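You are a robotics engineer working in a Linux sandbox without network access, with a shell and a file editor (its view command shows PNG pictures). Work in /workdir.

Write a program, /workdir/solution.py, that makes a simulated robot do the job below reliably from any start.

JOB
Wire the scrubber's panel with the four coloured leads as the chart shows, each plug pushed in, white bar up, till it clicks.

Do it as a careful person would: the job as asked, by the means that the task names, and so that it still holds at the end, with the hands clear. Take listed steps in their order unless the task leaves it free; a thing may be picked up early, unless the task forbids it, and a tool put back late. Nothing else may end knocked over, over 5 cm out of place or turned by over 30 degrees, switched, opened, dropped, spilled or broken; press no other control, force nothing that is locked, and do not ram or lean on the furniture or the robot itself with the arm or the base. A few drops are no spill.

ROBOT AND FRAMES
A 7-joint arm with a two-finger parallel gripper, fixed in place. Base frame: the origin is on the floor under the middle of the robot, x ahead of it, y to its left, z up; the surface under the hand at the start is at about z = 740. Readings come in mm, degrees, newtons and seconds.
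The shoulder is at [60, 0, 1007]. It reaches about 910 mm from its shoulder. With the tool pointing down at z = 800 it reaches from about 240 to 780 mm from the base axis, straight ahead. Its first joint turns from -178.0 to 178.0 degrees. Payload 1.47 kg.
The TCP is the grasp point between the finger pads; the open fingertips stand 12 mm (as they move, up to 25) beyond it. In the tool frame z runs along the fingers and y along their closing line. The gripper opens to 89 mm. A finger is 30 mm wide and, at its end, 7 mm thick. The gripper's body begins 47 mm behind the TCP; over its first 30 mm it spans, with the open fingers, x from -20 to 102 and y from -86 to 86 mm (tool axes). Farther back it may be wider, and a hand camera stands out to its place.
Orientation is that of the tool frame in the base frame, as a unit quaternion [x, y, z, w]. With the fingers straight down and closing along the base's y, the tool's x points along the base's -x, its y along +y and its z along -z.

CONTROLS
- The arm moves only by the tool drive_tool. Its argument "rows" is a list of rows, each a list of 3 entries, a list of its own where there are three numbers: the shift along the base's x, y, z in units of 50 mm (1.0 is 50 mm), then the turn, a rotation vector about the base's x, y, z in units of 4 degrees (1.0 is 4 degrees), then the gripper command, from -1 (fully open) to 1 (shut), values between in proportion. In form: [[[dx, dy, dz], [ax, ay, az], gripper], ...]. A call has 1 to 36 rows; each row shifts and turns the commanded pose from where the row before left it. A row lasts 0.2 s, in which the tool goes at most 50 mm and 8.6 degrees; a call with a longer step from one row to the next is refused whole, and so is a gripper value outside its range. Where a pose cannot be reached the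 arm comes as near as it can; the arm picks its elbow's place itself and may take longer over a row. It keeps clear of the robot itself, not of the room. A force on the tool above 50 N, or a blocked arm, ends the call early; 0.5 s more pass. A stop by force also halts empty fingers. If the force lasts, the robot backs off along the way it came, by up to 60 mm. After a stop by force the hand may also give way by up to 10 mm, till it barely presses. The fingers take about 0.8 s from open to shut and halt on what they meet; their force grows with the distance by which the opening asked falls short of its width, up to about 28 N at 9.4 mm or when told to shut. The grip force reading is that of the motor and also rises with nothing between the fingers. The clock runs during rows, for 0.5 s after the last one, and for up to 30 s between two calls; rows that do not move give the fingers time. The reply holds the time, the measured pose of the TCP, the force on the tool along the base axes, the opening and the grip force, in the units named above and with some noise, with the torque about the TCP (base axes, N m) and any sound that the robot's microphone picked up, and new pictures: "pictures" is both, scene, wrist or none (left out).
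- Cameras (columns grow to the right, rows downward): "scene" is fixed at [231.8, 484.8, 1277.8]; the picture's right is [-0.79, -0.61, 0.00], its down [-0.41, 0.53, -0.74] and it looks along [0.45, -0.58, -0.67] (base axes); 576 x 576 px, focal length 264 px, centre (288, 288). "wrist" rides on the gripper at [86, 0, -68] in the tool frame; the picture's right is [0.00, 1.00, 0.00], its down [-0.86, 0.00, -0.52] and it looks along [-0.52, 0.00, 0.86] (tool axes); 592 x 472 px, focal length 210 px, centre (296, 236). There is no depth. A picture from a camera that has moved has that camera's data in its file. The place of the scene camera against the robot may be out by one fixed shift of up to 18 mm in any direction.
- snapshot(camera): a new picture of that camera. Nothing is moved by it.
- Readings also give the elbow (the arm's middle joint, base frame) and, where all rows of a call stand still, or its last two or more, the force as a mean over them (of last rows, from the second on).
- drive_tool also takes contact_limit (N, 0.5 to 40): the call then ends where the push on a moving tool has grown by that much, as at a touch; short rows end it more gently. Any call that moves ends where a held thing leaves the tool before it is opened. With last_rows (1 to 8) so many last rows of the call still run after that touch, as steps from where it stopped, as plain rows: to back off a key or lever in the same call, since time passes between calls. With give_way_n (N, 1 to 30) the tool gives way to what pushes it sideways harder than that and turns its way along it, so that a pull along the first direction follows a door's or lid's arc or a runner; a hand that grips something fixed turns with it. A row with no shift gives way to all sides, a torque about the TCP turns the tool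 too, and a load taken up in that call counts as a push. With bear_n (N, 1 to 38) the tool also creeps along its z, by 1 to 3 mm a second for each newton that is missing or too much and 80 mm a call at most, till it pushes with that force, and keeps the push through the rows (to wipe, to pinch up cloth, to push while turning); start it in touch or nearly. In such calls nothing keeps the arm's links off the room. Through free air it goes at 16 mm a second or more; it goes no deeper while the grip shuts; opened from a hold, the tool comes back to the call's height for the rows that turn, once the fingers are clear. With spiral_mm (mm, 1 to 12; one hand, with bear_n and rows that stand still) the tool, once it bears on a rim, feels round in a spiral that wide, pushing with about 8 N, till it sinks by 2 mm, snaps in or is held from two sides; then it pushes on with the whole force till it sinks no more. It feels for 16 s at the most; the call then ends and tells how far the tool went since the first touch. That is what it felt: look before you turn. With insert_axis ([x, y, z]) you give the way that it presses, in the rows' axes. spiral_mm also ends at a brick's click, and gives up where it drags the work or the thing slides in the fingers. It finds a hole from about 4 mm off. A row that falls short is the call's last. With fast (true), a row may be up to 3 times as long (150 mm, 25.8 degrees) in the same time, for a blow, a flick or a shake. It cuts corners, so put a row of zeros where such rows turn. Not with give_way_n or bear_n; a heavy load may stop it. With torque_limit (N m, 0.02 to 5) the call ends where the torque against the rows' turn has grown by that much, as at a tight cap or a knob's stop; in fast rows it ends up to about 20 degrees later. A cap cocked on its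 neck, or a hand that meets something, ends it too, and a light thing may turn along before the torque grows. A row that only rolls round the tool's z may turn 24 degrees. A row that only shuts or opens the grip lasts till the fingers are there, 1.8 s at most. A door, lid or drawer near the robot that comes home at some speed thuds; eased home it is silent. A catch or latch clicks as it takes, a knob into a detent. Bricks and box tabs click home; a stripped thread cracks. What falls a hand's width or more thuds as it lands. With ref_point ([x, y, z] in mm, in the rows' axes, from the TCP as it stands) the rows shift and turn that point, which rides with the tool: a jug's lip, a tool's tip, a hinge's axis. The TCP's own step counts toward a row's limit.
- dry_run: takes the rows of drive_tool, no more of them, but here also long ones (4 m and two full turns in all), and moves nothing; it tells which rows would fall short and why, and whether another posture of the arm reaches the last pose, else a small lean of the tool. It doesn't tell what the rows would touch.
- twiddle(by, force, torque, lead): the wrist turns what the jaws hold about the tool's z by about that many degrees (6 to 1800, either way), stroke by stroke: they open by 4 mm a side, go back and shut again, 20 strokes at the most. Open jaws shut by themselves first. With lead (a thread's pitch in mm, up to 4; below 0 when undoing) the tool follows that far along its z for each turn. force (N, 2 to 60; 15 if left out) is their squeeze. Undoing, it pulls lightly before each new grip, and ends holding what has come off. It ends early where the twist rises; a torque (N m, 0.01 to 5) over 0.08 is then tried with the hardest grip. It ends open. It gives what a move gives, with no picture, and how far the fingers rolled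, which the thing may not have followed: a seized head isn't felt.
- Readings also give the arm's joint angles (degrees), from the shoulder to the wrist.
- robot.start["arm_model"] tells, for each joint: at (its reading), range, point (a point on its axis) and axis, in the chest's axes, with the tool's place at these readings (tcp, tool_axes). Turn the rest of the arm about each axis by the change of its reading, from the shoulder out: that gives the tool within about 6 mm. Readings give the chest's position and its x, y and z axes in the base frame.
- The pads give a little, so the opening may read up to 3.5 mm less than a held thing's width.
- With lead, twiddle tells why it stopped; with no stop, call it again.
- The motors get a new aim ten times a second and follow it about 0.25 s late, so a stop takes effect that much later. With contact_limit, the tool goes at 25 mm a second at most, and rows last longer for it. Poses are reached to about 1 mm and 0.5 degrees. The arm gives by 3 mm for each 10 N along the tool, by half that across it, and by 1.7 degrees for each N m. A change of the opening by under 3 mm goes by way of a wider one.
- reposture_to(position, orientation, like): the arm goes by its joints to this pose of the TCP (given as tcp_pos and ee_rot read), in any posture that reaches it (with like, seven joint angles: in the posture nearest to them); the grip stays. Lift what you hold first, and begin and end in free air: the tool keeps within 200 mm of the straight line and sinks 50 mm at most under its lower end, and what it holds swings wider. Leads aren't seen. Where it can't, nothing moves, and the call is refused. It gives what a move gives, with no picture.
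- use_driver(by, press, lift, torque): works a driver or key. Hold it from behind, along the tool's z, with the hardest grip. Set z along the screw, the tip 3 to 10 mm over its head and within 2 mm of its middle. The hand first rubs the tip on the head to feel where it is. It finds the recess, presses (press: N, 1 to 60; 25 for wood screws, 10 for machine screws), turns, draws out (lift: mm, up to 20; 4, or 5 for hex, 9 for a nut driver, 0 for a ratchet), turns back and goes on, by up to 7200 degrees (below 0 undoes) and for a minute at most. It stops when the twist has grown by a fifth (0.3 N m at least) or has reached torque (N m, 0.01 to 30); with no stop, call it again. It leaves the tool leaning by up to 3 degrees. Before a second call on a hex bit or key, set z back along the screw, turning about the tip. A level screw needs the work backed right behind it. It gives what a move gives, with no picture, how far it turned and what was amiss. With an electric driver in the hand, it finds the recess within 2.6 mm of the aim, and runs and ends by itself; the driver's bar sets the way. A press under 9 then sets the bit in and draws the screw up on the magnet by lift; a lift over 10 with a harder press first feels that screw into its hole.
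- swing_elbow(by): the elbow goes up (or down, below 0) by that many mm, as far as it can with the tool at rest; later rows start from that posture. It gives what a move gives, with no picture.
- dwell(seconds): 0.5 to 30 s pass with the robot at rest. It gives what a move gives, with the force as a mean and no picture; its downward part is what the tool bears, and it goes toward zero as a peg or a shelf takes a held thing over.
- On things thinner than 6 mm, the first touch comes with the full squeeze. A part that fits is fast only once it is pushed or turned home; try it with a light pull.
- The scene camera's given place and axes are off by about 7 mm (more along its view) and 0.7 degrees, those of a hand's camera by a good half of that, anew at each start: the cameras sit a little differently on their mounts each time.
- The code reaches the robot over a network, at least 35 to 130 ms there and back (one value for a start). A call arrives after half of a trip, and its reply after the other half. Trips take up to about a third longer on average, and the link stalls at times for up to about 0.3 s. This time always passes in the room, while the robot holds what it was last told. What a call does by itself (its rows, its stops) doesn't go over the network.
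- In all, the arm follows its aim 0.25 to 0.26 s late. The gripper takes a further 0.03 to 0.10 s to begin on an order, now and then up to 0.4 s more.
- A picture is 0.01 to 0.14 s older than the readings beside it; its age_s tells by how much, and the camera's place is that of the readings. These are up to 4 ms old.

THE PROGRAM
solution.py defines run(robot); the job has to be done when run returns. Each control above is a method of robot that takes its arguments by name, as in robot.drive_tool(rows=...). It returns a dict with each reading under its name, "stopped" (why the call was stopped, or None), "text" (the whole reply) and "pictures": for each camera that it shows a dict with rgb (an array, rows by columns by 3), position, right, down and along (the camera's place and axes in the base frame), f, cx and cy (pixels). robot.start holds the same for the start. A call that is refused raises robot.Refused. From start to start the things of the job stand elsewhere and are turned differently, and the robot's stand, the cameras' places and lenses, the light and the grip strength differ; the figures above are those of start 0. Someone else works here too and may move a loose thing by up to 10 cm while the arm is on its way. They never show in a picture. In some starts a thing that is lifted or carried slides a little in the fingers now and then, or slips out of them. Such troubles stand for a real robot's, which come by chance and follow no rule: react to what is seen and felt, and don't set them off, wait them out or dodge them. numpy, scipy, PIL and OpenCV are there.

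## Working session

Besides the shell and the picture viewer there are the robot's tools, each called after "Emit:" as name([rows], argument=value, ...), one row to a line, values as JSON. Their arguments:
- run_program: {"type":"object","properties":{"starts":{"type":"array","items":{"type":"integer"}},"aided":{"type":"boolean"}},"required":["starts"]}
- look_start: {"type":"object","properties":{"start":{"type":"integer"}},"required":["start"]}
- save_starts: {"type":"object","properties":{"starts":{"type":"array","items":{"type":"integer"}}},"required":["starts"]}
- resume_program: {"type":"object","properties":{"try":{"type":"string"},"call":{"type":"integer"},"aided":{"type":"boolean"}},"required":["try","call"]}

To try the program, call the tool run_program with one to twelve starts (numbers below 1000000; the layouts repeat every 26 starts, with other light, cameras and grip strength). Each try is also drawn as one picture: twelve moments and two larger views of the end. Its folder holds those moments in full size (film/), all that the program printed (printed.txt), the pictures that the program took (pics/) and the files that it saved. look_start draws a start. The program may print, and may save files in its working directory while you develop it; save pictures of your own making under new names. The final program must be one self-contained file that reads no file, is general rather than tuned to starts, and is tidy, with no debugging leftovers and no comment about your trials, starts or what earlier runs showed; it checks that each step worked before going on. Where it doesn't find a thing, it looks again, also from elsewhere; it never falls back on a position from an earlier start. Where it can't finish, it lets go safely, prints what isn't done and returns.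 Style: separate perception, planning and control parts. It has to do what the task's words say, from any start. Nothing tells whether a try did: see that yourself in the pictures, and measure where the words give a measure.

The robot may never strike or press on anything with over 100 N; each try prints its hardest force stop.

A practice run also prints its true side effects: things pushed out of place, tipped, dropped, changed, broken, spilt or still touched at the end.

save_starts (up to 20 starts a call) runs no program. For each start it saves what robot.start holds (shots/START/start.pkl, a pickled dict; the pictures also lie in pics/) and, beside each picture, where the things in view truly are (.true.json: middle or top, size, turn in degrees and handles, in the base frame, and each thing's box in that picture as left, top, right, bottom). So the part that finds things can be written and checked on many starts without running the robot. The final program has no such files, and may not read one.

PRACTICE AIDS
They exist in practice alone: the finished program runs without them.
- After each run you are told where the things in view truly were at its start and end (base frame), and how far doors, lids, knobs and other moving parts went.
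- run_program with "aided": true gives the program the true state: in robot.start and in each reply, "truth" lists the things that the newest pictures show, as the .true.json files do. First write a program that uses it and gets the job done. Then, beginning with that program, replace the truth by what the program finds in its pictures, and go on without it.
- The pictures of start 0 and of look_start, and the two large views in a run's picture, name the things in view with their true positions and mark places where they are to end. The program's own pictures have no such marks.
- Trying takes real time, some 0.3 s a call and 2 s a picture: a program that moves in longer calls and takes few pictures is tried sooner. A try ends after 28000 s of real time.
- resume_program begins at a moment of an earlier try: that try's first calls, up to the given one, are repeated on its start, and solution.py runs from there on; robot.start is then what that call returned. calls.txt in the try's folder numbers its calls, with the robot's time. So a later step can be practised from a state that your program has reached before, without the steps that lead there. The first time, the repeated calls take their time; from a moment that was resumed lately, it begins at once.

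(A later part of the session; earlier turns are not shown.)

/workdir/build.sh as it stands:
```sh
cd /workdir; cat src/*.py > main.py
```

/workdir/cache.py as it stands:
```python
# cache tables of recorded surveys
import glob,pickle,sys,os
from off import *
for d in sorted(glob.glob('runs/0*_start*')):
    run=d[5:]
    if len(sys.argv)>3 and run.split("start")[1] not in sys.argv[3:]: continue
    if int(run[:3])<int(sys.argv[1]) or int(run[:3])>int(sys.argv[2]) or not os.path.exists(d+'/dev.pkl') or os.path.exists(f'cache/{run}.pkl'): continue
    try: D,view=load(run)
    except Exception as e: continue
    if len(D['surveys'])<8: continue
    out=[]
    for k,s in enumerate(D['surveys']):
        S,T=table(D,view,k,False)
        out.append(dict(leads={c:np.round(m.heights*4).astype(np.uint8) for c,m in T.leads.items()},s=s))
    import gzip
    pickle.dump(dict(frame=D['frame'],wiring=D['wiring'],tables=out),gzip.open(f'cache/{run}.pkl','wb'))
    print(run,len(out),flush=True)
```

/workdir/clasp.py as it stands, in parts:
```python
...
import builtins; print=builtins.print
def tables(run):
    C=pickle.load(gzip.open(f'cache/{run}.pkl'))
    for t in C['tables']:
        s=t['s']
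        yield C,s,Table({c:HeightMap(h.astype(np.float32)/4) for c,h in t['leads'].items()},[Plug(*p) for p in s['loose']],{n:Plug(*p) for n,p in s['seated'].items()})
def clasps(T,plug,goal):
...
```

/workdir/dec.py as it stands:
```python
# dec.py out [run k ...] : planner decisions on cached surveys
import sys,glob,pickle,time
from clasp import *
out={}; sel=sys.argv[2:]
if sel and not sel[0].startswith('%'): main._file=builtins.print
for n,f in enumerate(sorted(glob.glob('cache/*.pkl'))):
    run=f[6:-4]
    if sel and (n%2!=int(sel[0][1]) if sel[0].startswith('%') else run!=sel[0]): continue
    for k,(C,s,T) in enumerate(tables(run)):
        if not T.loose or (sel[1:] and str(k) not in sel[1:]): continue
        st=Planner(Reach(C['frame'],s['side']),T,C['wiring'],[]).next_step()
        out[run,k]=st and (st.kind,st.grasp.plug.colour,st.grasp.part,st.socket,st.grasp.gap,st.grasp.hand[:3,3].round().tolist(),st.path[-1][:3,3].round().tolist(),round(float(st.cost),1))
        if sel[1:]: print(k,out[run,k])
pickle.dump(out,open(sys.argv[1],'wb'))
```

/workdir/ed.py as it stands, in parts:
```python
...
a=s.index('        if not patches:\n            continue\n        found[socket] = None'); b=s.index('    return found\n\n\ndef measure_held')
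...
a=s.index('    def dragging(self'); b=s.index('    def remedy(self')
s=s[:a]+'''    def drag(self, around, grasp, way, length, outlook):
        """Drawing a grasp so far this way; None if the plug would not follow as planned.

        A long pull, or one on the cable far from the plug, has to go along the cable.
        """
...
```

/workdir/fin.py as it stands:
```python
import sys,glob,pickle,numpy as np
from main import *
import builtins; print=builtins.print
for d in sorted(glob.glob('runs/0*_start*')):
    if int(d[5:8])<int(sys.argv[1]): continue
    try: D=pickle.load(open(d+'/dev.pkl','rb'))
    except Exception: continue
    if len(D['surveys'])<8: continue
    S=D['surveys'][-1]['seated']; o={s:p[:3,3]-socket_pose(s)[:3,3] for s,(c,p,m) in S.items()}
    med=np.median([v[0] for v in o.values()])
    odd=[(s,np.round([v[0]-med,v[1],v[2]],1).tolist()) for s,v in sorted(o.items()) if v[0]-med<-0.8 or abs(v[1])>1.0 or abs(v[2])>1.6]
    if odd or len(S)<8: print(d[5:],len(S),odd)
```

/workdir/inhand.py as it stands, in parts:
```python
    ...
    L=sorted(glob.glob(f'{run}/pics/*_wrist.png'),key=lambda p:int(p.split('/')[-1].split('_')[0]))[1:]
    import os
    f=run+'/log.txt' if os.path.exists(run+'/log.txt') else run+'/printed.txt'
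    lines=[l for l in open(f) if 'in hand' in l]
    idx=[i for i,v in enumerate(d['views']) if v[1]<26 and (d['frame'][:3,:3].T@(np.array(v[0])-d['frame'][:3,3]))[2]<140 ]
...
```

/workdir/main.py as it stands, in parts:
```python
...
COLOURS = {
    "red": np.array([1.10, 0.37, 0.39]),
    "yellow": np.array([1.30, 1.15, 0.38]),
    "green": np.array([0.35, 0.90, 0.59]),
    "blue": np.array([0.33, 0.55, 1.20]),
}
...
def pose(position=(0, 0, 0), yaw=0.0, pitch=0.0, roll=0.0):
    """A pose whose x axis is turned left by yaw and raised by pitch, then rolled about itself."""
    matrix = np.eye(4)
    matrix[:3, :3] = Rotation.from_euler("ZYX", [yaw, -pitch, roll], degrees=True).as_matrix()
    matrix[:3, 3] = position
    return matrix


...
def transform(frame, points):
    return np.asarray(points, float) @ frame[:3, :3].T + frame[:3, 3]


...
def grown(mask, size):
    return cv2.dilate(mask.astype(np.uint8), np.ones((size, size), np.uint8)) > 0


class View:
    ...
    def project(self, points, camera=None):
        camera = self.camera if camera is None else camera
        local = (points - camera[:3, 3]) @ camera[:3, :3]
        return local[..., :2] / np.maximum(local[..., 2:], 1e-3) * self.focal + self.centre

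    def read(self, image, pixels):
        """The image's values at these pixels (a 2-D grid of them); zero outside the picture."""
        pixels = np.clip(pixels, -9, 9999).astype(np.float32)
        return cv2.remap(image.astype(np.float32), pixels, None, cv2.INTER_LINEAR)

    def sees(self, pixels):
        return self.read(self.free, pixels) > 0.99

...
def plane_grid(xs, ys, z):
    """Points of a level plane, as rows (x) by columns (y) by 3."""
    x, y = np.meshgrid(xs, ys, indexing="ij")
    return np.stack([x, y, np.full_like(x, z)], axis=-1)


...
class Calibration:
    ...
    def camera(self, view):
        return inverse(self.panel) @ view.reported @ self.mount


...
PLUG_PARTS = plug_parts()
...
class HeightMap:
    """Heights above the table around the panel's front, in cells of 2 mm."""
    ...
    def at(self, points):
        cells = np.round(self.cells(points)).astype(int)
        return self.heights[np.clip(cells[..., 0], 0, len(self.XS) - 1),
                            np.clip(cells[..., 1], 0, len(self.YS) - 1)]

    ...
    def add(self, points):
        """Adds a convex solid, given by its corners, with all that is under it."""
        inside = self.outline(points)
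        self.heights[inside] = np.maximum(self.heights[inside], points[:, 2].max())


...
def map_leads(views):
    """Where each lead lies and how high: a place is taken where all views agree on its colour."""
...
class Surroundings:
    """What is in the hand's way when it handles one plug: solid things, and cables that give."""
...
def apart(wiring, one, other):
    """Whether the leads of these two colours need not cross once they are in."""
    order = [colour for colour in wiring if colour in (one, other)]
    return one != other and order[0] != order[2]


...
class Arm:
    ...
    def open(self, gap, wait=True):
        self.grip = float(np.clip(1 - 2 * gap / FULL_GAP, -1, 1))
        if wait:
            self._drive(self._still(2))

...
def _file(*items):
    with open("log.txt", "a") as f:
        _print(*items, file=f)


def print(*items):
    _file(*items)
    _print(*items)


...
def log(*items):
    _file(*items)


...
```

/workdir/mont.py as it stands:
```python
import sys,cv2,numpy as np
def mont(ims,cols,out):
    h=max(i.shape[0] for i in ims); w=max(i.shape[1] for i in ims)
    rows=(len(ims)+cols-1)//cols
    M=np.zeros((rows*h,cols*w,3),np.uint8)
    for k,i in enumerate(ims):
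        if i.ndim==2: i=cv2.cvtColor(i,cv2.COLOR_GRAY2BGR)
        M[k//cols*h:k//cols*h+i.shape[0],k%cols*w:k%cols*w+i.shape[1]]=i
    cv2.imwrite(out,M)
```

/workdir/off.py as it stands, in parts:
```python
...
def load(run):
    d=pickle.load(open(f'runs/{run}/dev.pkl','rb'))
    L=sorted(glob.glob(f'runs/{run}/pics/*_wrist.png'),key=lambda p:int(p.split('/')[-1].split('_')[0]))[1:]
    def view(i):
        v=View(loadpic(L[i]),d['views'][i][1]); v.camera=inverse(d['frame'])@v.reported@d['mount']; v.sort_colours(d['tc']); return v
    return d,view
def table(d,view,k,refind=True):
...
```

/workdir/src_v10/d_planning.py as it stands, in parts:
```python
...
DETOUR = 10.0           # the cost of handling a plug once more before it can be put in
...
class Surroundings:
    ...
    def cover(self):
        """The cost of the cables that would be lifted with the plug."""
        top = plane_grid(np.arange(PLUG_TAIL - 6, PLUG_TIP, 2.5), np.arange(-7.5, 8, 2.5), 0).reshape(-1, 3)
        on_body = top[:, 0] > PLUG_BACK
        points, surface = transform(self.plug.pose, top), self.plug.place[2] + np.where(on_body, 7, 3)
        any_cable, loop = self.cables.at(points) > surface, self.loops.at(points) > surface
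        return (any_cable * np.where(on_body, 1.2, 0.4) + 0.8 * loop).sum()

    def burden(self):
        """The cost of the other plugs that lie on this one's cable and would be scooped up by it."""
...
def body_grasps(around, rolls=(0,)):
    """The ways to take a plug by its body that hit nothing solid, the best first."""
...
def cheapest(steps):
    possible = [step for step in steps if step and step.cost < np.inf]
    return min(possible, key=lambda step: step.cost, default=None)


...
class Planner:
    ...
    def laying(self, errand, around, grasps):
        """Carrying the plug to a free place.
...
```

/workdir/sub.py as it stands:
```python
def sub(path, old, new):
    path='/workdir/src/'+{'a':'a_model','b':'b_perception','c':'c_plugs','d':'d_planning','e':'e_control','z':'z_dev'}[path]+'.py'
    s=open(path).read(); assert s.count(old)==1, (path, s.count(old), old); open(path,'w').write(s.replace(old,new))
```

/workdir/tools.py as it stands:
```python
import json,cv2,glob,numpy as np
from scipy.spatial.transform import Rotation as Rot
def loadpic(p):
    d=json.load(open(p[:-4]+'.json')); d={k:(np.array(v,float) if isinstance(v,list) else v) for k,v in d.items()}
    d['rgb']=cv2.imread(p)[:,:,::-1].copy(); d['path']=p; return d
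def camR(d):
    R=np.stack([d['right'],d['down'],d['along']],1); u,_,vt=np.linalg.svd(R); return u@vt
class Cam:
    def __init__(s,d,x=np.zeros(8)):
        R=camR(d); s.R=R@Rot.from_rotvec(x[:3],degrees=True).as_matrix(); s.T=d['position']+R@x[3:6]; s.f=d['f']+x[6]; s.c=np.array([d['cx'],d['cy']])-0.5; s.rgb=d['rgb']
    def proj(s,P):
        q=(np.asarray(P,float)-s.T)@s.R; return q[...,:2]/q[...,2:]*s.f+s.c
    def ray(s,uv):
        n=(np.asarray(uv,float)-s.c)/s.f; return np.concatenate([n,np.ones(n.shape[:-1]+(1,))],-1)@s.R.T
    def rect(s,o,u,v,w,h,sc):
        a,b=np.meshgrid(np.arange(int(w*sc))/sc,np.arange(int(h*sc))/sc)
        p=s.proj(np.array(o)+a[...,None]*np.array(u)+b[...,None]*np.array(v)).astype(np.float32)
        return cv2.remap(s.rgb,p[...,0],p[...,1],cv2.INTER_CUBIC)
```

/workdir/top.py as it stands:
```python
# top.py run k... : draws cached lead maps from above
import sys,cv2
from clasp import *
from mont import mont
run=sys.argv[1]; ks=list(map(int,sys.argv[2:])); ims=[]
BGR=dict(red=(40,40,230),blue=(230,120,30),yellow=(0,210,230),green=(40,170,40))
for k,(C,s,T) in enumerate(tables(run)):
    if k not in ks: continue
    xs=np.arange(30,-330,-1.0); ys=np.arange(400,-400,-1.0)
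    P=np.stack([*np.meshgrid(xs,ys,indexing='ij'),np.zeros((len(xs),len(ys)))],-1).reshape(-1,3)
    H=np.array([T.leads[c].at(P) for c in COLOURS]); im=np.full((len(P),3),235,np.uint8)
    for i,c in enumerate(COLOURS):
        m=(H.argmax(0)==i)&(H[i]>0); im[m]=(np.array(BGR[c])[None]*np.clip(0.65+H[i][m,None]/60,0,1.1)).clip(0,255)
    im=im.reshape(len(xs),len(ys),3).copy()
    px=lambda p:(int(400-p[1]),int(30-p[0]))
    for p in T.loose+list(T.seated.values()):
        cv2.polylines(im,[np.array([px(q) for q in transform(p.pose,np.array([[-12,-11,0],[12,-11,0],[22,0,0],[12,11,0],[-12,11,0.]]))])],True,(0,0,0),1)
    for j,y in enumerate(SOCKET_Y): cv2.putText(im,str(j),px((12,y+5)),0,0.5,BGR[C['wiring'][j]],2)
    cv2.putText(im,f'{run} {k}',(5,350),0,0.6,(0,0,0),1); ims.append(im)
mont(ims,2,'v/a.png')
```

View /workdir/v/a.png

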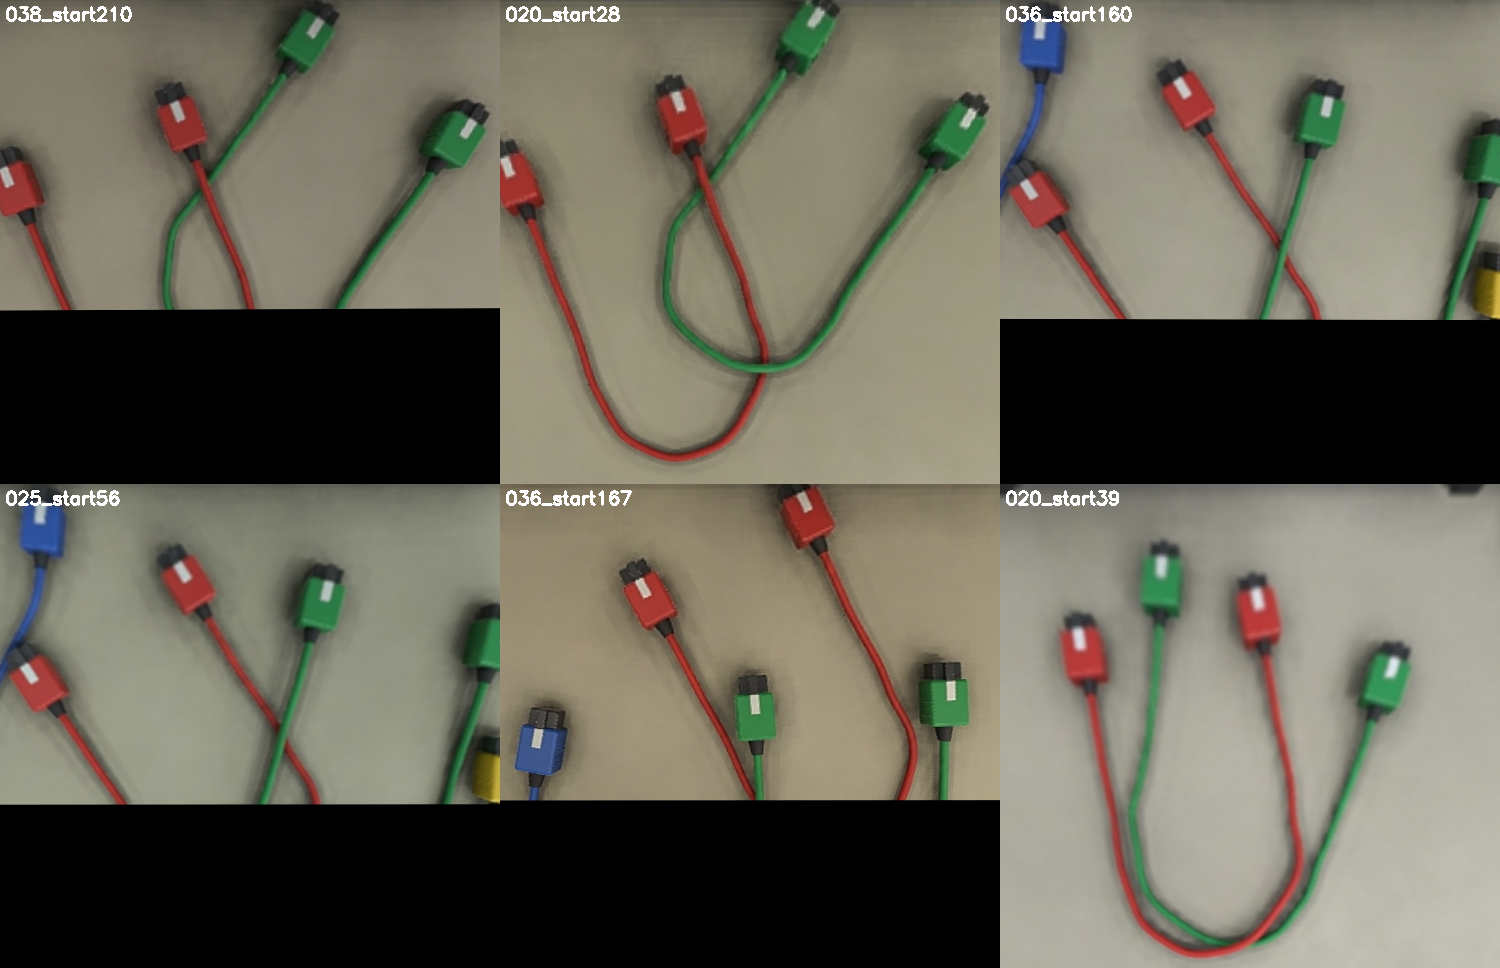

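```bash
cd /workdir && for r in 036_start160 025_start56 020_start30 020_start28 025_start54 029_start80 031_start132 036_start158; do echo "== $r: $(grep -E '^(STEP|Setb)' runs/$r/log.txt | grep -v press | awk '{if($1=="STEP") printf "%s:%s%s ", substr($2,1,4),substr($3,1,1),($6=="None"?"":$6); else printf "(!) "}')"; done; OMP_NUM_THREADS=1 python3 top.py 036_start160 0 1 2 3 4 5 7 9
```

```text
== 036_start160: inse:r0 inse:y6 lay:g inse:g7 (!) inse:g7 drag:b inse:b1 (!) inse:b1 (!) inse:b1 drag:y drag:g inse:r3 inse:b4 lay:y drag:g inse:g5 inse:y2 
== 025_start56: inse:r0 inse:y6 inse:b4 inse:b1 lay:g inse:g7 inse:y2 drag:g (!) drag:g drag:r (!) drag:g inse:g5 drag:r inse:r3 
== 020_start30: inse:r0 inse:y6 inse:b4 inse:g7 drag:b inse:b1 inse:y2 drag:g drag:g inse:g5 drag:r inse:r3 
== 020_start28: inse:g7 inse:r3 inse:y2 inse:y6 inse:b4 inse:b1 lay:r drag:g inse:g5 lay:r drag:r drag:r drag:r lay:r inse:r0 
== 025_start54: inse:g7 inse:y2 inse:r3 inse:y6 inse:b4 inse:b1 lay:r inse:r0 lay:g drag:g (!) drag:g lay:g inse:g5 
== 029_start80: inse:g7 inse:r3 inse:y2 inse:y6 inse:b4 inse:b1 drag:g lay:r drag:g inse:g5 drag:r lay:r lay:r inse:r0 
== 031_start132: inse:g7 inse:r3 inse:y2 inse:y6 inse:b4 drag:g inse:b1 drag:g drag:g drag:g inse:g5 drag:r drag:r drag:r drag:r drag:r drag:r drag:r inse:r0 (!) inse:r0 (!) inse:r0 (!) inse:r0 
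== 036_start158: inse:g7 inse:r3 inse:y2 inse:y6 inse:b4 drag:g inse:b1 drag:g drag:g drag:g inse:g5 drag:r (!) drag:r drag:r drag:r lay:r (!) lay:r drag:r inse:r0 (!) inse:r0 
```

View /workdir/v/a.png

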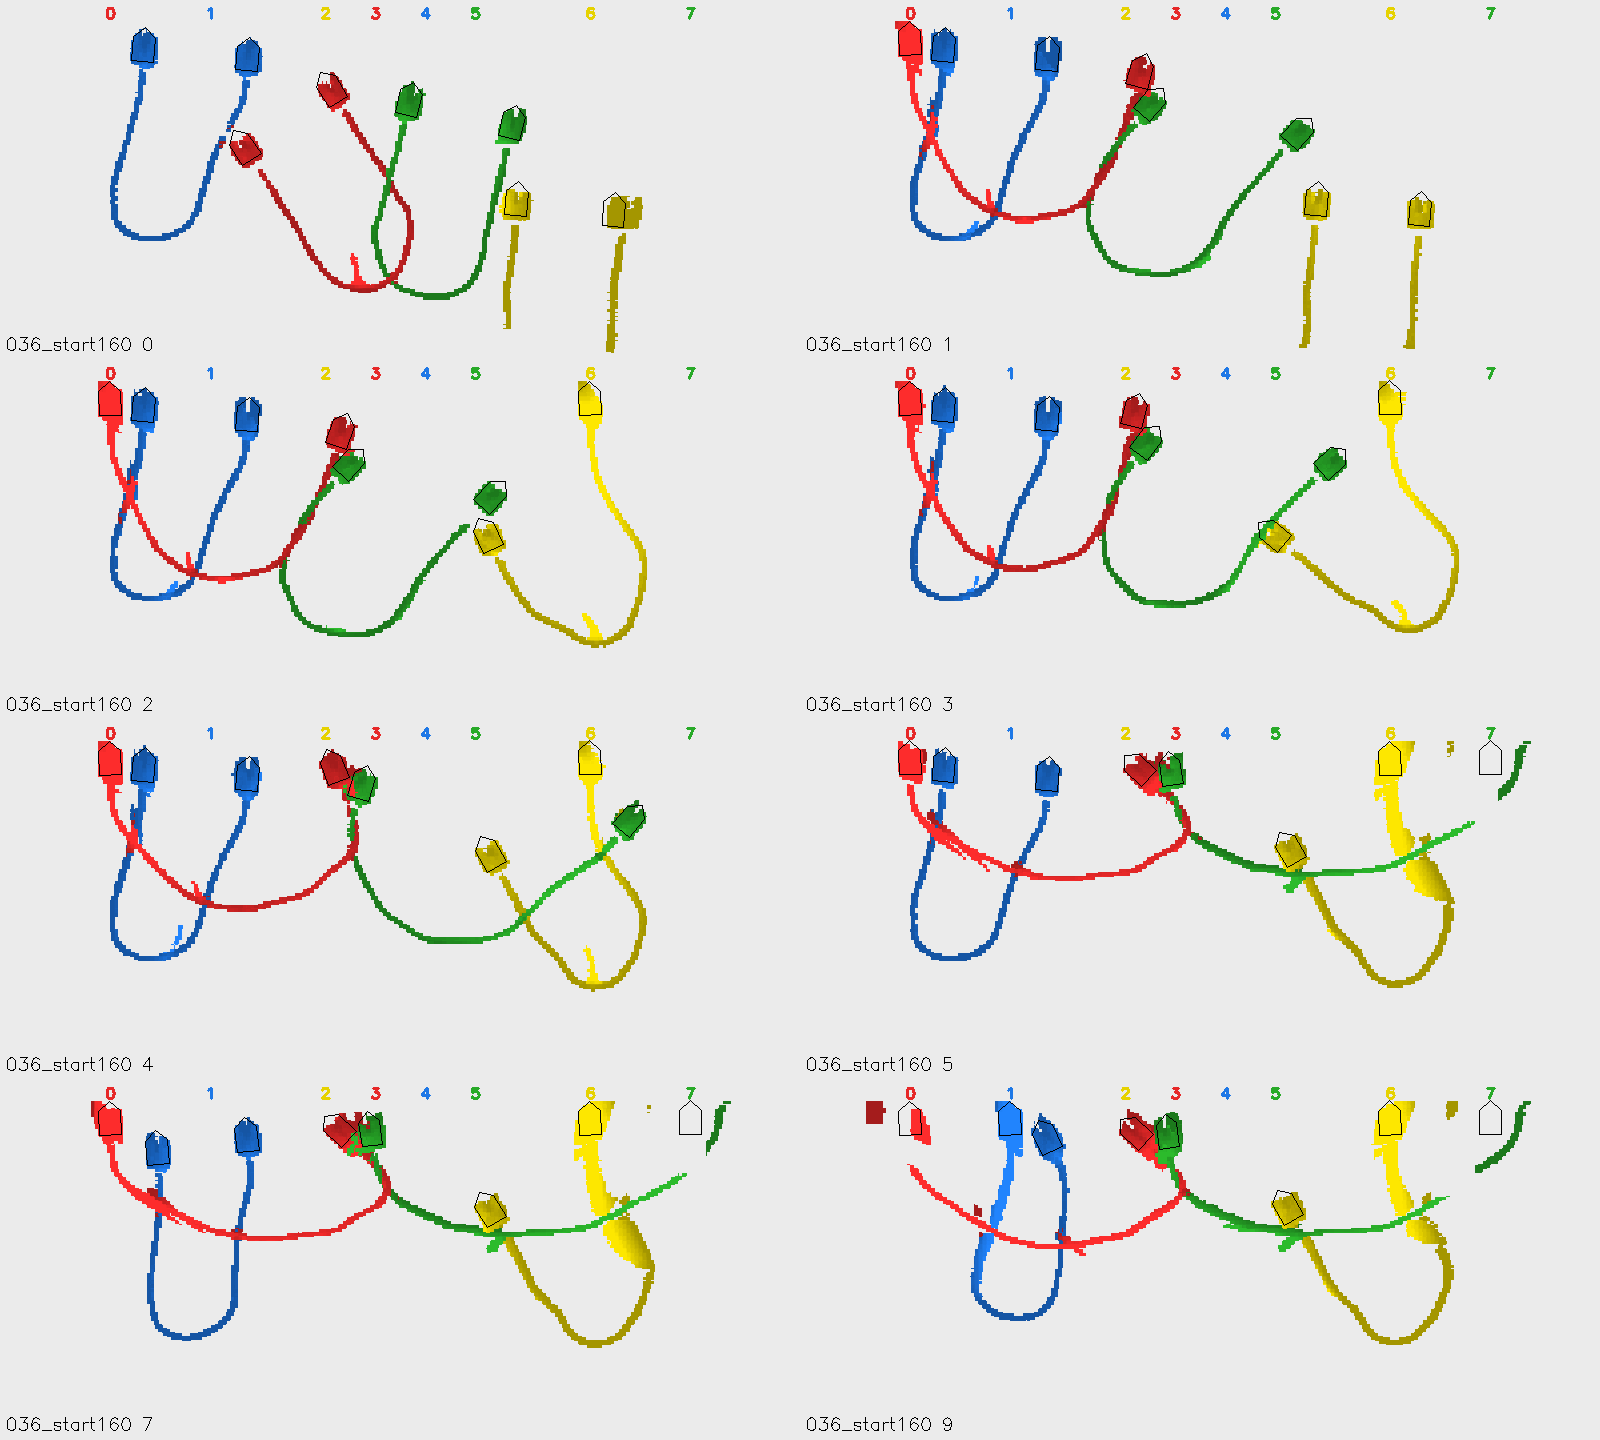

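```bash
cd /workdir && python3 - <<'EOF'
from sub import sub
sub('c','''@dataclass
class Table:
    """All that one look along the panel has shown."""
    leads: dict         # colour: HeightMap
    loose: list         # plugs on the table
    seated: dict        # socket: the plug in it
''','''def upper_lead(views, place, colours):
    """Which of two leads that meet here lies on top, or None: it runs on and cuts the other in two."""
    window = place + plane_grid(np.arange(-20.0, 21), np.arange(-20.0, 21), 0)
    views = [view for view in views if view.sees(view.project(window)).mean() > 0.9]
    votes = set()
    for view in sorted(views, key=lambda view: np.linalg.norm(view.camera[:3, 3] - place))[:2]:
        masks = [view.read(view.leads[colour], view.project(window)) > 0.5 for colour in colours]
        counts = []
        for own, other in (masks, masks[::-1]):
            pieces, _ = ndimage.label(own, np.ones((3, 3)))
            counts.append(sum((pieces == label).sum() > 12 for label in set(pieces[own & grown(other, 9)])))
        if sorted(counts) == [1, 2]:
            votes.add(colours[counts.index(1)])
    return votes.pop() if len(votes) == 1 else None


def find_crossings(views, leads):
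    """The places where one lead is seen to pass over another, each with the upper and the lower colour."""
    crossings = []
    for pair in itertools.combinations(leads, 2):
        both = grown(leads[pair[0]].heights > 0, 3) & grown(leads[pair[1]].heights > 0, 3)
        meetings, count = ndimage.label(both)
        for row, column in ndimage.center_of_mass(both, meetings, range(1, count + 1)):
            place = np.array([HeightMap.XS[round(row)], HeightMap.YS[round(column)], 5.0])
            upper = upper_lead(views, place, pair)
            if upper:
                crossings.append((place, upper, pair[1 - pair.index(upper)]))
    return crossings


@dataclass
class Table:
    """All that one look along the panel has shown."""
    leads: dict         # colour: HeightMap
    loose: list         # plugs on the table
    seated: dict        # socket: the plug in it
    crossings: list = ()    # (place, upper colour, lower colour)
''')
sub('c','''    return Table(map_leads(views), loose, seated)''','''    leads = map_leads(views)
    return Table(leads, loose, seated, find_crossings(views, leads))''')
sub('d','''    def passed(self, goal):
        """Those of the overlying leads that the plug passes on its straight way to this pose."""
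        way = np.linspace(self.plug.place, goal[:3, 3], 120)
        return {colour for colour in self.overlying if self.table.leads[colour].at(way).any()}
''','''    def passes(self, colour, goal):
        """How often the plug passes over this lead on its straight way to this pose."""
        return ndimage.label(self.table.leads[colour].at(np.linspace(self.plug.place, goal[:3, 3], 120)))[1]

    def passed(self, goal):
        """Those of the overlying leads that the plug passes on its straight way to this pose."""
        return {colour for colour in self.overlying if self.passes(colour, goal)}

    def clasps(self, colour):
        """Whether the cable, from this plug on, runs first over that lead and then under it."""
        course = np.array([piece[:2, 3] for piece in [self.plug.pose] + self.own_cable])
        met = []
        for place, upper, lower in self.table.crossings:
            gaps = np.linalg.norm(course - place[:2], axis=1)
            if {upper, lower} == {colour, self.plug.colour} and gaps.min() < 10:
                met.append((gaps.argmin(), upper))
        return [upper for _, upper in sorted(met)] == [self.plug.colour, colour]
''')
EOF
sh build.sh
cat > xc.py <<'EOF'
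# xc.py part : crossings for all cached surveys -> cross_part.pkl
from clasp import *
from off import load
out={}
for n,f in enumerate(sorted(glob.glob('cache/*.pkl'))):
    if n%2!=int(sys.argv[1]): continue
    run=f[6:-4]; d,view=load(run)
    for k,(C,s,T) in enumerate(tables(run)):
        if k>=int(sys.argv[2]) or not T.loose: break
        T.crossings=out[run,k]=find_crossings([view(i) for i in range(s['first'],s['last']+1)],T.leads)
        hooks=[(p.colour,p.place[:2].round().tolist(),c,apart(C['wiring'],c,p.colour)) for p in T.loose for a in [Surroundings(T,p)] for c in COLOURS if c!=p.colour and a.clasps(c)]
        if k==0 or hooks: print('%02d'%(int(run.split('start')[1])%26),run,k,' '.join('%s/%s(%d,%d)'%(u[0],l[0],*p[:2]) for p,u,l in T.crossings),hooks or '',flush=True)
pickle.dump(out,open(f'cross_{sys.argv[1]}.pkl','wb'))
EOF
(OMP_NUM_THREADS=1 python3 xc.py 0 1 > xc0.txt & OMP_NUM_THREADS=1 python3 xc.py 1 1 > xc1.txt; wait); sort xc0.txt xc1.txt | awk 'NF>3' | cut -c1-200
```

```text
00 026_start26 0 g/y(-232,-134) g/y(-228,-126) 
02 020_start28 0 g/r(-220,22) r/g(-112,58) [('red', [-75.0, 71.0], 'green', True)]
02 025_start54 0 g/r(-220,22) r/g(-112,58) [('red', [-75.0, 71.0], 'green', True)]
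02 029_start80 0 g/r(-220,22) r/g(-110,58) [('red', [-75.0, 71.0], 'green', True)]
02 031_start106 0 g/r(-224,24) g/r(-216,22) r/g(-110,56) 
02 031_start132 0 g/r(-220,22) r/g(-108,56) [('red', [-75.0, 71.0], 'green', True)]
02 036_start158 0 g/r(-224,24) g/r(-216,22) r/g(-108,56) 
02 038_start210 0 g/r(-224,22) g/r(-216,22) r/g(-110,56) 
03 020_start55 0 y/g(-236,-60) 
03 025_start81 0 y/g(-242,-58) y/g(-234,-62) 
03 029_start107 0 y/g(-236,-60) 
03 036_start159 0 y/g(-242,-56) y/g(-234,-62) 
04 020_start30 0 r/g(-250,10) g/r(-150,12) [('green', [-73.0, -8.0], 'red', True)]
04 025_start56 0 r/g(-250,10) g/r(-148,12) [('green', [-73.0, -9.0], 'red', True)]
04 036_start160 0 r/g(-250,10) g/r(-150,12) [('green', [-74.0, -9.0], 'red', True)]
05 031_start83 0 g/y(-214,-168) 
05 036_start161 0 g/y(-216,-168) 
06 026_start32 0 g/y(-268,-96) g/y(-260,-98) g/y(-152,-128) 
08 026_start34 0 b/r(-242,176) b/r(-240,170) 
10 026_start36 0 r/b(-180,124) 
11 020_start37 0 g/r(-184,60) 
11 025_start63 0 g/r(-188,58) 
11 029_start89 0 g/r(-190,54) r/g(-148,74) [('red', [-70.0, 119.0], 'green', True)]
11 036_start167 0 g/r(-192,56) r/g(-148,74) [('red', [-71.0, 119.0], 'green', True)]
14 025_start92 0 y/g(-132,-178) 
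14 029_start118 0 y/g(-134,-180) 
14 036_start170 0 y/g(-132,-180) 
16 026_start42 0 r/g(-130,20) 
17 026_start43 0 g/y(-248,-174) g/y(-142,-166) 
19 026_start45 0 y/g(-218,-196) y/g(-210,-204) 
23 029_start49 0 y/g(-242,-130) 
24 020_start50 0 b/r(-234,140) b/r(-152,184) y/g(-226,-224) y/g(-216,-228) 
24 025_start76 0 b/r(-234,140) b/r(-150,184) y/g(-226,-222) y/g(-216,-228) 
24 029_start102 0 b/r(-232,142) b/r(-154,184) y/g(-220,-226) 
24 036_start180 0 b/r(-232,142) b/r(-156,184) y/g(-224,-226) y/g(-212,-232) 
25 020_start51 0 g/r(-192,-58) y/g(-272,-150) y/g(-252,-166) 
25 025_start77 0 g/r(-194,-56) 
25 029_start103 0 g/r(-190,-58) y/g(-272,-150) y/g(-252,-166) 
25 036_start181 0 g/r(-188,-58) y/g(-270,-152) y/g(-252,-166) 
```

```bash
cd /workdir && python3 - <<'EOF'
from sub import sub
sub('c','''def find_crossings(views, leads):
    """The places where one lead is seen to pass over another, each with the upper and the lower colour."""
    crossings = []
''','''def find_crossings(views, leads, plugs):
    """The places where one lead is seen to pass over another, each with the upper and the lower colour.

    A plug's black boot cuts its lead in two as well, but is no crossing.
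    """
    boots = [(plug.colour, transform(plug.pose, PLUG_PARTS["boot"]).mean(axis=0)) for plug in plugs]
    crossings = []
''')
sub('c','''            upper = upper_lead(views, place, pair)
            if upper:
                crossings.append((place, upper, pair[1 - pair.index(upper)]))
''','''            upper = upper_lead(views, place, pair)
            lower = pair[upper == pair[0]]
            if upper and all(colour != lower or np.linalg.norm(boot - place) > 20 for colour, boot in boots):
                crossings.append((place, upper, lower))
''')
sub('c','find_crossings(views, leads))','find_crossings(views, leads, loose))')
sub('d','''        return [upper for _, upper in sorted(met)] == [self.plug.colour, colour]
''','''        on_top = [upper for upper, _ in itertools.groupby(upper for _, upper in sorted(met))]
        return on_top == [self.plug.colour, colour]
''')
sub('d','''    def laying(self, errand, around, grasps):
        """Carrying the plug to a free place.
''','''    def laying(self, errand, around, grasps, across=None):
        """Carrying the plug to a free place; if a colour is given, to one just across that lead.
''')
sub('d','''        spots = [spot for spot in spots if (spot[1, 3] - errand.partner[1, 3]) * side > 50]
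''','''        spots = [spot for spot in spots if (spot[1, 3] - errand.partner[1, 3]) * side > 50
                 and (across is None or around.passes(across, spot) == 1)]
''')
sub('d','''    def errands(self):
''','''    def unhooking(self, errand, around):
        """Laying the plug back across a lead round which its cable is hooked; that comes before all else.

        Such a hook would take up the slack that both leads need to reach their sockets.
        """
        step = cheapest(self.laying(errand, around, body_grasps(around), colour) for colour in COLOURS
                        if apart(self.wiring, colour, errand.plug.colour) and around.clasps(colour))
        log("      unhook", errand.plug.colour, errand.socket, step and step.cost)
        return step and replace(step, cost=step.cost + around.cover() + around.burden() - 2 * DETOUR)

    def errands(self):
''')
sub('d','''            options.append((regret, errand, around))
            best = cheapest([best, step])
''','''            options.append((regret, errand, around))
            best = cheapest([best, step, self.unhooking(errand, around)])
''')
sub('z','''    for plug in job.table.loose:
''','''    _file("   crossings", " ".join("%s/%s(%d,%d)" % (u[0], l[0], *p[:2]) for p, u, l in job.table.crossings))
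    for plug in job.table.loose:
''')
EOF
sed -i 's/log("      unhook", errand.plug.colour, errand.socket, step and step.cost)/log("      unhook", errand.plug.colour, errand.socket, step.cost) if step else None/' src/d_planning.py
sh build.sh; sed -i 's/,T.leads)$/,T.leads,T.loose)/; s/if k==0 or hooks/if hooks/' xc.py
(OMP_NUM_THREADS=1 python3 xc.py 0 30 > xc0.txt & OMP_NUM_THREADS=1 python3 xc.py 1 30 > xc1.txt; wait); sort xc0.txt xc1.txt | cut -c1-220
```

```text
02 020_start28 0 g/r(-220,22) r/g(-112,58) [('red', [-75.0, 71.0], 'green', True)]
02 020_start28 13 y/r(-154,-30) b/r(-176,74) r/b(-166,112) b/r(-110,-22) b/r(-88,-14) g/y(-138,-126) g/y(-134,-136) b/y(-128,8) [('red', [-144.0, 201.0], 'blue', False)]
02 025_start54 0 g/r(-220,22) r/g(-112,58) [('red', [-75.0, 71.0], 'green', True)]
02 029_start80 0 g/r(-220,22) r/g(-110,58) [('red', [-75.0, 71.0], 'green', True)]
02 031_start106 0 g/r(-224,24) g/r(-216,22) r/g(-110,56) [('red', [-75.0, 71.0], 'green', True)]
02 031_start132 0 g/r(-220,22) r/g(-108,56) [('red', [-75.0, 71.0], 'green', True)]
02 036_start158 0 g/r(-224,24) g/r(-216,22) r/g(-108,56) [('red', [-75.0, 71.0], 'green', True)]
02 038_start210 0 g/r(-224,22) g/r(-216,22) r/g(-110,56) [('red', [-75.0, 71.0], 'green', True)]
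02 038_start210 10 y/r(-142,-8) y/r(-136,-20) g/r(-110,-58) r/g(-80,-68) b/r(-152,18) r/b(-126,148) b/r(-72,-40) b/y(-130,-2) b/y(-136,16) [('red', [-103.0, 216.0], 'blue', False)]
02 038_start210 8 y/r(-144,-12) y/r(-138,-24) g/r(-108,-62) r/g(-92,-68) r/g(-76,-72) b/r(-156,20) r/b(-108,158) b/r(-70,-40) b/y(-126,-2) [('red', [-90.0, 202.0], 'blue', False)]
02 038_start210 9 y/r(-146,-12) y/r(-138,-26) g/r(-110,-62) r/g(-78,-72) b/r(-160,28) r/b(-102,162) b/r(-70,-40) b/y(-126,-2) [('red', [-89.0, 199.0], 'blue', False)]
04 020_start30 0 r/g(-250,10) g/r(-150,12) [('green', [-73.0, -8.0], 'red', True)]
04 025_start56 0 r/g(-250,10) g/r(-148,12) [('green', [-73.0, -9.0], 'red', True)]
04 036_start160 0 r/g(-250,10) g/r(-150,12) [('green', [-74.0, -9.0], 'red', True)]
13 020_start39 6 y/r(-126,70) b/r(-186,200) r/b(-172,122) r/b(-156,116) y/g(-198,-12) [('red', [-88.0, 16.0], 'blue', False)]
13 036_start169 7 y/r(-158,22) r/b(-158,58) b/r(-134,162) g/y(-130,-148) b/y(-144,36) [('red', [-127.0, -72.0], 'blue', False)]
14 020_start66 11 y/r(-88,50) r/b(-150,146) g/y(-146,-76) y/g(-136,-134) y/b(-120,8) g/b(-20,-28) [('green', [-22.0, -31.0], 'yellow', False)]
14 025_start92 14 y/r(-78,42) r/b(-124,80) y/g(-148,-114) g/y(-126,-82) y/b(-98,-44) b/g(-130,-40) b/g(-110,-64) [('green', [-112.0, -30.0], 'yellow', False)]
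14 025_start92 7 y/r(-94,54) r/b(-150,148) y/g(-166,-108) g/y(-144,10) y/b(-116,20) [('green', [-145.0, 63.0], 'yellow', False)]
```

```bash
cd /workdir && python3 - <<'EOF'
s=open('clasp.py').read()
s=s.replace("def tables(run):","import os\nX={k:v for f in glob.glob('cross_*.pkl') for k,v in pickle.load(open(f,'rb')).items()}\ndef tables(run):").replace("for t in C['tables']:","for k,t in enumerate(C['tables']):").replace("for n,p in s['seated'].items()})","for n,p in s['seated'].items()},t.get('crossings') or X.get((run,k),()))")
open('clasp.py','w').write(s)
s=open('cache.py').read()
s=s.replace("out.append(dict(leads=","out.append(dict(crossings=find_crossings(S,T.leads,T.loose),leads=")
open('cache.py','w').write(s)
EOF
for r in 038_start210 020_start28 031_start106 036_start160 025_start56; do OMP_NUM_THREADS=1 python3 dec.py /dev/null $r 0 | grep -E "unhook|^0"; done
```

```text
      unhook red 3 1.175756118860173
0 ('lay', 'red', 'body', None, 36.0, [-80.0, 69.0, 26.0], [-75.0, -34.0, 28.0], -18.8)
      unhook red 3 1.316756118860173
0 ('lay', 'red', 'body', None, 36.0, [-80.0, 69.0, 26.0], [-75.0, -34.0, 28.0], -18.7)
      unhook red 3 1.175756118860173
0 ('lay', 'red', 'body', None, 36.0, [-80.0, 69.0, 26.0], [-75.0, -34.0, 28.0], -18.4)
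      unhook green 5 2.531148573941967
0 ('lay', 'green', 'body', None, 36.0, [-79.0, -7.0, 27.0], [-135.0, 76.0, 27.0], -17.5)
      unhook green 5 1.9320455481173315
0 ('lay', 'green', 'body', None, 36.0, [-79.0, -7.0, 27.0], [-165.0, 42.0, 27.0], -18.1)
```

```bash
cd /workdir && sh build.sh && cp main.py solution.py
```

```text
(no output)
```

Emit:
run_program(starts=[236,262,288,212,238,264])

```text
start 236: the program ran to its end; ended at 842 s after 461 calls; force stops 0; side effects: none; picture: runs/039_start236/film.png
truly, at the start (base frame, mm): red lead middle [314.0, 355.0, 743.0]; red plug middle [314.0, 482.0, 748.0], turned -112.0 degrees; red plug middle [409.0, 439.0, 748.0], turned -114.0 degrees; blue lead middle [171.0, 505.0, 743.0]; blue plug middle [182.0, 631.0, 748.0], turned -119.0 degrees; blue plug middle [273.0, 580.0, 748.0], turned -115.0 degrees; yellow lead middle [550.0, 144.0, 743.0]; yellow plug middle [648.0, 225.0, 748.0], turned -170.0 degrees; yellow plug middle [675.0, 124.0, 748.0], turned -166.0 degrees; green lead middle [393.0, 348.0, 745.0]; green plug middle [495.0, 422.0, 748.0], turned -128.0 degrees; green plug middle [515.0, 320.0, 748.0], turned -30.0 degrees
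truly, at the end (base frame, mm): red lead middle [330.0, 474.0, 759.0]; red plug middle [298.0, 638.0, 780.0], turned 79.0 degrees; red plug middle [486.0, 450.0, 780.0], turned 135.0 degrees; blue lead middle [371.0, 419.0, 759.0]; blue plug middle [369.0, 567.0, 780.0], turned 74.0 degrees; blue plug middle [521.0, 415.0, 780.0], turned 63.0 degrees; yellow lead middle [478.0, 325.0, 759.0]; yellow plug middle [450.0, 486.0, 780.0], turned 62.0 degrees; yellow plug middle [638.0, 298.0, 780.0], turned 97.0 degrees; green lead middle [556.0, 234.0, 759.0]; green plug middle [556.0, 380.0, 780.0], turned 67.0 degrees; green plug middle [708.0, 228.0, 780.0], turned 77.0 degrees
Setback with a blue plug: the arm was stopped: stopped in row 12: the force on the tool changed by as much as was asked; the commanded pose now lies on the row's line, as far along as the tool got
All eight plugs are home.

start 262: the program ran to its end; ended at 911 s after 482 calls; force stops 0; side effects: none; picture: runs/039_start262/film.png
truly, at the start (base frame, mm): red lead middle [314.0, 355.0, 743.0]; red plug middle [314.0, 482.0, 748.0], turned -112.0 degrees; red plug middle [409.0, 439.0, 748.0], turned -114.0 degrees; blue lead middle [171.0, 505.0, 743.0]; blue plug middle [182.0, 631.0, 748.0], turned -119.0 degrees; blue plug middle [273.0, 580.0, 748.0], turned -115.0 degrees; yellow lead middle [550.0, 144.0, 743.0]; yellow plug middle [648.0, 225.0, 748.0], turned -170.0 degrees; yellow plug middle [675.0, 124.0, 748.0], turned -166.0 degrees; green lead middle [393.0, 348.0, 745.0]; green plug middle [495.0, 422.0, 748.0], turned -128.0 degrees; green plug middle [515.0, 320.0, 748.0], turned -30.0 degrees
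truly, at the end (base frame, mm): red lead middle [326.0, 477.0, 761.0]; red plug middle [299.0, 638.0, 780.0], turned 19.0 degrees; red plug middle [486.0, 450.0, 780.0], turned -11.0 degrees; blue lead middle [371.0, 418.0, 759.0]; blue plug middle [369.0, 567.0, 780.0], turned 129.0 degrees; blue plug middle [521.0, 415.0, 780.0], turned 18.0 degrees; yellow lead middle [478.0, 325.0, 759.0]; yellow plug middle [451.0, 486.0, 780.0], turned -4.0 degrees; yellow plug middle [638.0, 298.0, 780.0], turned 64.0 degrees; green lead middle [557.0, 233.0, 759.0]; green plug middle [557.0, 380.0, 780.0], turned 77.0 degrees; green plug middle [709.0, 227.0, 780.0], turned -48.0 degrees
All eight plugs are home.

start 288: the program ran to its end; ended at 888 s after 454 calls; force stops 0; side effects: none; picture: runs/039_start288/film.png
truly, at the start (base frame, mm): red lead middle [314.0, 356.0, 743.0]; red plug middle [314.0, 482.0, 748.0], turned -112.0 degrees; red plug middle [409.0, 439.0, 748.0], turned -114.0 degrees; blue lead middle [171.0, 505.0, 743.0]; blue plug middle [182.0, 631.0, 748.0], turned -119.0 degrees; blue plug middle [273.0, 580.0, 748.0], turned -115.0 degrees; yellow lead middle [550.0, 145.0, 743.0]; yellow plug middle [648.0, 225.0, 748.0], turned -170.0 degrees; yellow plug middle [675.0, 124.0, 748.0], turned -166.0 degrees; green lead middle [392.0, 348.0, 745.0]; green plug middle [495.0, 422.0, 748.0], turned -128.0 degrees; green plug middle [515.0, 320.0, 748.0], turned -30.0 degrees
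truly, at the end (base frame, mm): red lead middle [326.0, 477.0, 760.0]; red plug middle [298.0, 638.0, 780.0], turned 36.0 degrees; red plug middle [486.0, 450.0, 780.0], turned 22.0 degrees; blue lead middle [372.0, 418.0, 759.0]; blue plug middle [369.0, 567.0, 779.0], turned 43.0 degrees; blue plug middle [521.0, 415.0, 780.0], turned 44.0 degrees; yellow lead middle [478.0, 325.0, 758.0]; yellow plug middle [450.0, 486.0, 780.0], turned 23.0 degrees; yellow plug middle [638.0, 298.0, 780.0], turned 41.0 degrees; green lead middle [556.0, 234.0, 758.0]; green plug middle [556.0, 380.0, 780.0], turned 38.0 degrees; green plug middle [709.0, 228.0, 780.0], turned 11.0 degrees
All eight plugs are home.

start 212: the program ran to its end; ended at 958 s after 522 calls; force stops 0; side effects: none; picture: runs/039_start212/film.png
truly, at the start (base frame, mm): red lead middle [451.0, 167.0, 745.0]; red plug middle [425.0, 290.0, 748.0], turned -48.0 degrees; red plug middle [527.0, 269.0, 748.0], turned -114.0 degrees; blue lead middle [359.0, 333.0, 743.0]; blue plug middle [424.0, 432.0, 748.0], turned 40.0 degrees; blue plug middle [491.0, 353.0, 748.0], turned 13.0 degrees; yellow lead middle [523.0, -54.0, 742.0]; yellow plug middle [578.0, 60.0, 748.0], turned -166.0 degrees; yellow plug middle [645.0, -20.0, 748.0], turned -140.0 degrees; green lead middle [503.0, 102.0, 745.0]; green plug middle [573.0, 207.0, 749.0], turned -150.0 degrees; green plug middle [630.0, 118.0, 748.0], turned -168.0 degrees
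truly, at the end (base frame, mm): red lead middle [474.0, 296.0, 774.0]; red plug middle [592.0, 273.0, 780.0], turned -177.0 degrees; blue lead middle [474.0, 256.0, 762.0]; blue plug middle [475.0, 390.0, 780.0], turned 138.0 degrees; blue plug middle [627.0, 238.0, 780.0], turned 138.0 degrees; yellow lead middle [589.0, 144.0, 765.0]; yellow plug middle [557.0, 309.0, 780.0], turned 100.0 degrees; yellow plug middle [744.0, 121.0, 780.0], turned 9.0 degrees; green lead middle [661.0, 131.0, 775.0]; green plug middle [663.0, 203.0, 780.0], turned 92.0 degrees; green plug middle [813.0, 51.0, 780.0], turned 176.0 degrees
Setback with a yellow plug: the plug has slid too far in the fingers
All eight plugs are home.

start 238: the program ran to its end; ended at 782 s after 414 calls; force stops 0; side effects: none; picture: runs/039_start238/film.png
truly, at the start (base frame, mm): red lead middle [451.0, 168.0, 745.0]; red plug middle [425.0, 290.0, 748.0], turned -48.0 degrees; red plug middle [527.0, 269.0, 748.0], turned -114.0 degrees; blue lead middle [359.0, 333.0, 743.0]; blue plug middle [424.0, 432.0, 748.0], turned 40.0 degrees; blue plug middle [490.0, 353.0, 748.0], turned 13.0 degrees; yellow lead middle [523.0, -54.0, 742.0]; yellow plug middle [578.0, 60.0, 748.0], turned -166.0 degrees; yellow plug middle [645.0, -20.0, 748.0], turned -140.0 degrees; green lead middle [503.0, 103.0, 745.0]; green plug middle [573.0, 207.0, 749.0], turned -150.0 degrees; green plug middle [630.0, 118.0, 748.0], turned -168.0 degrees
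truly, at the end (base frame, mm): red lead middle [439.0, 294.0, 765.0]; red plug middle [405.0, 461.0, 780.0], turned 5.0 degrees; red plug middle [592.0, 274.0, 780.0], turned -39.0 degrees; blue lead middle [471.0, 262.0, 762.0]; blue plug middle [475.0, 390.0, 780.0], turned 1.0 degrees; blue plug middle [627.0, 238.0, 780.0], turned 3.0 degrees; yellow lead middle [582.0, 150.0, 762.0]; yellow plug middle [557.0, 309.0, 780.0], turned -12.0 degrees; yellow plug middle [744.0, 122.0, 780.0], turned -62.0 degrees; green lead middle [661.0, 59.0, 759.0]; green plug middle [663.0, 203.0, 780.0], turned 44.0 degrees; green plug middle [815.0, 51.0, 780.0], turned 11.0 degrees
All eight plugs are home.

start 264: the program ran to its end; ended at 887 s after 476 calls; force stops 0; side effects: none; picture: runs/039_start264/film.png
truly, at the start (base frame, mm): red lead middle [451.0, 167.0, 745.0]; red plug middle [425.0, 290.0, 748.0], turned -48.0 degrees; red plug middle [527.0, 269.0, 748.0], turned -114.0 degrees; blue lead middle [359.0, 333.0, 743.0]; blue plug middle [424.0, 432.0, 748.0], turned 40.0 degrees; blue plug middle [491.0, 353.0, 748.0], turned 13.0 degrees; yellow lead middle [523.0, -54.0, 742.0]; yellow plug middle [578.0, 60.0, 748.0], turned -166.0 degrees; yellow plug middle [645.0, -20.0, 748.0], turned -140.0 degrees; green lead middle [503.0, 102.0, 745.0]; green plug middle [573.0, 207.0, 749.0], turned -150.0 degrees; green plug middle [630.0, 118.0, 748.0], turned -168.0 degrees
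truly, at the end (base frame, mm): red lead middle [439.0, 295.0, 765.0]; red plug middle [405.0, 461.0, 780.0], turned -41.0 degrees; red plug middle [592.0, 274.0, 780.0], turned 0.0 degrees; blue lead middle [468.0, 259.0, 761.0]; blue plug middle [475.0, 390.0, 780.0], turned 16.0 degrees; blue plug middle [627.0, 238.0, 780.0], turned -139.0 degrees; yellow lead middle [583.0, 146.0, 766.0]; yellow plug middle [557.0, 309.0, 780.0], turned -63.0 degrees; yellow plug middle [744.0, 121.0, 780.0], turned -64.0 degrees; green lead middle [664.0, 55.0, 759.0]; green plug middle [663.0, 203.0, 780.0], turned -32.0 degrees; green plug middle [815.0, 51.0, 780.0], turned 176.0 degrees
All eight plugs are home.
```

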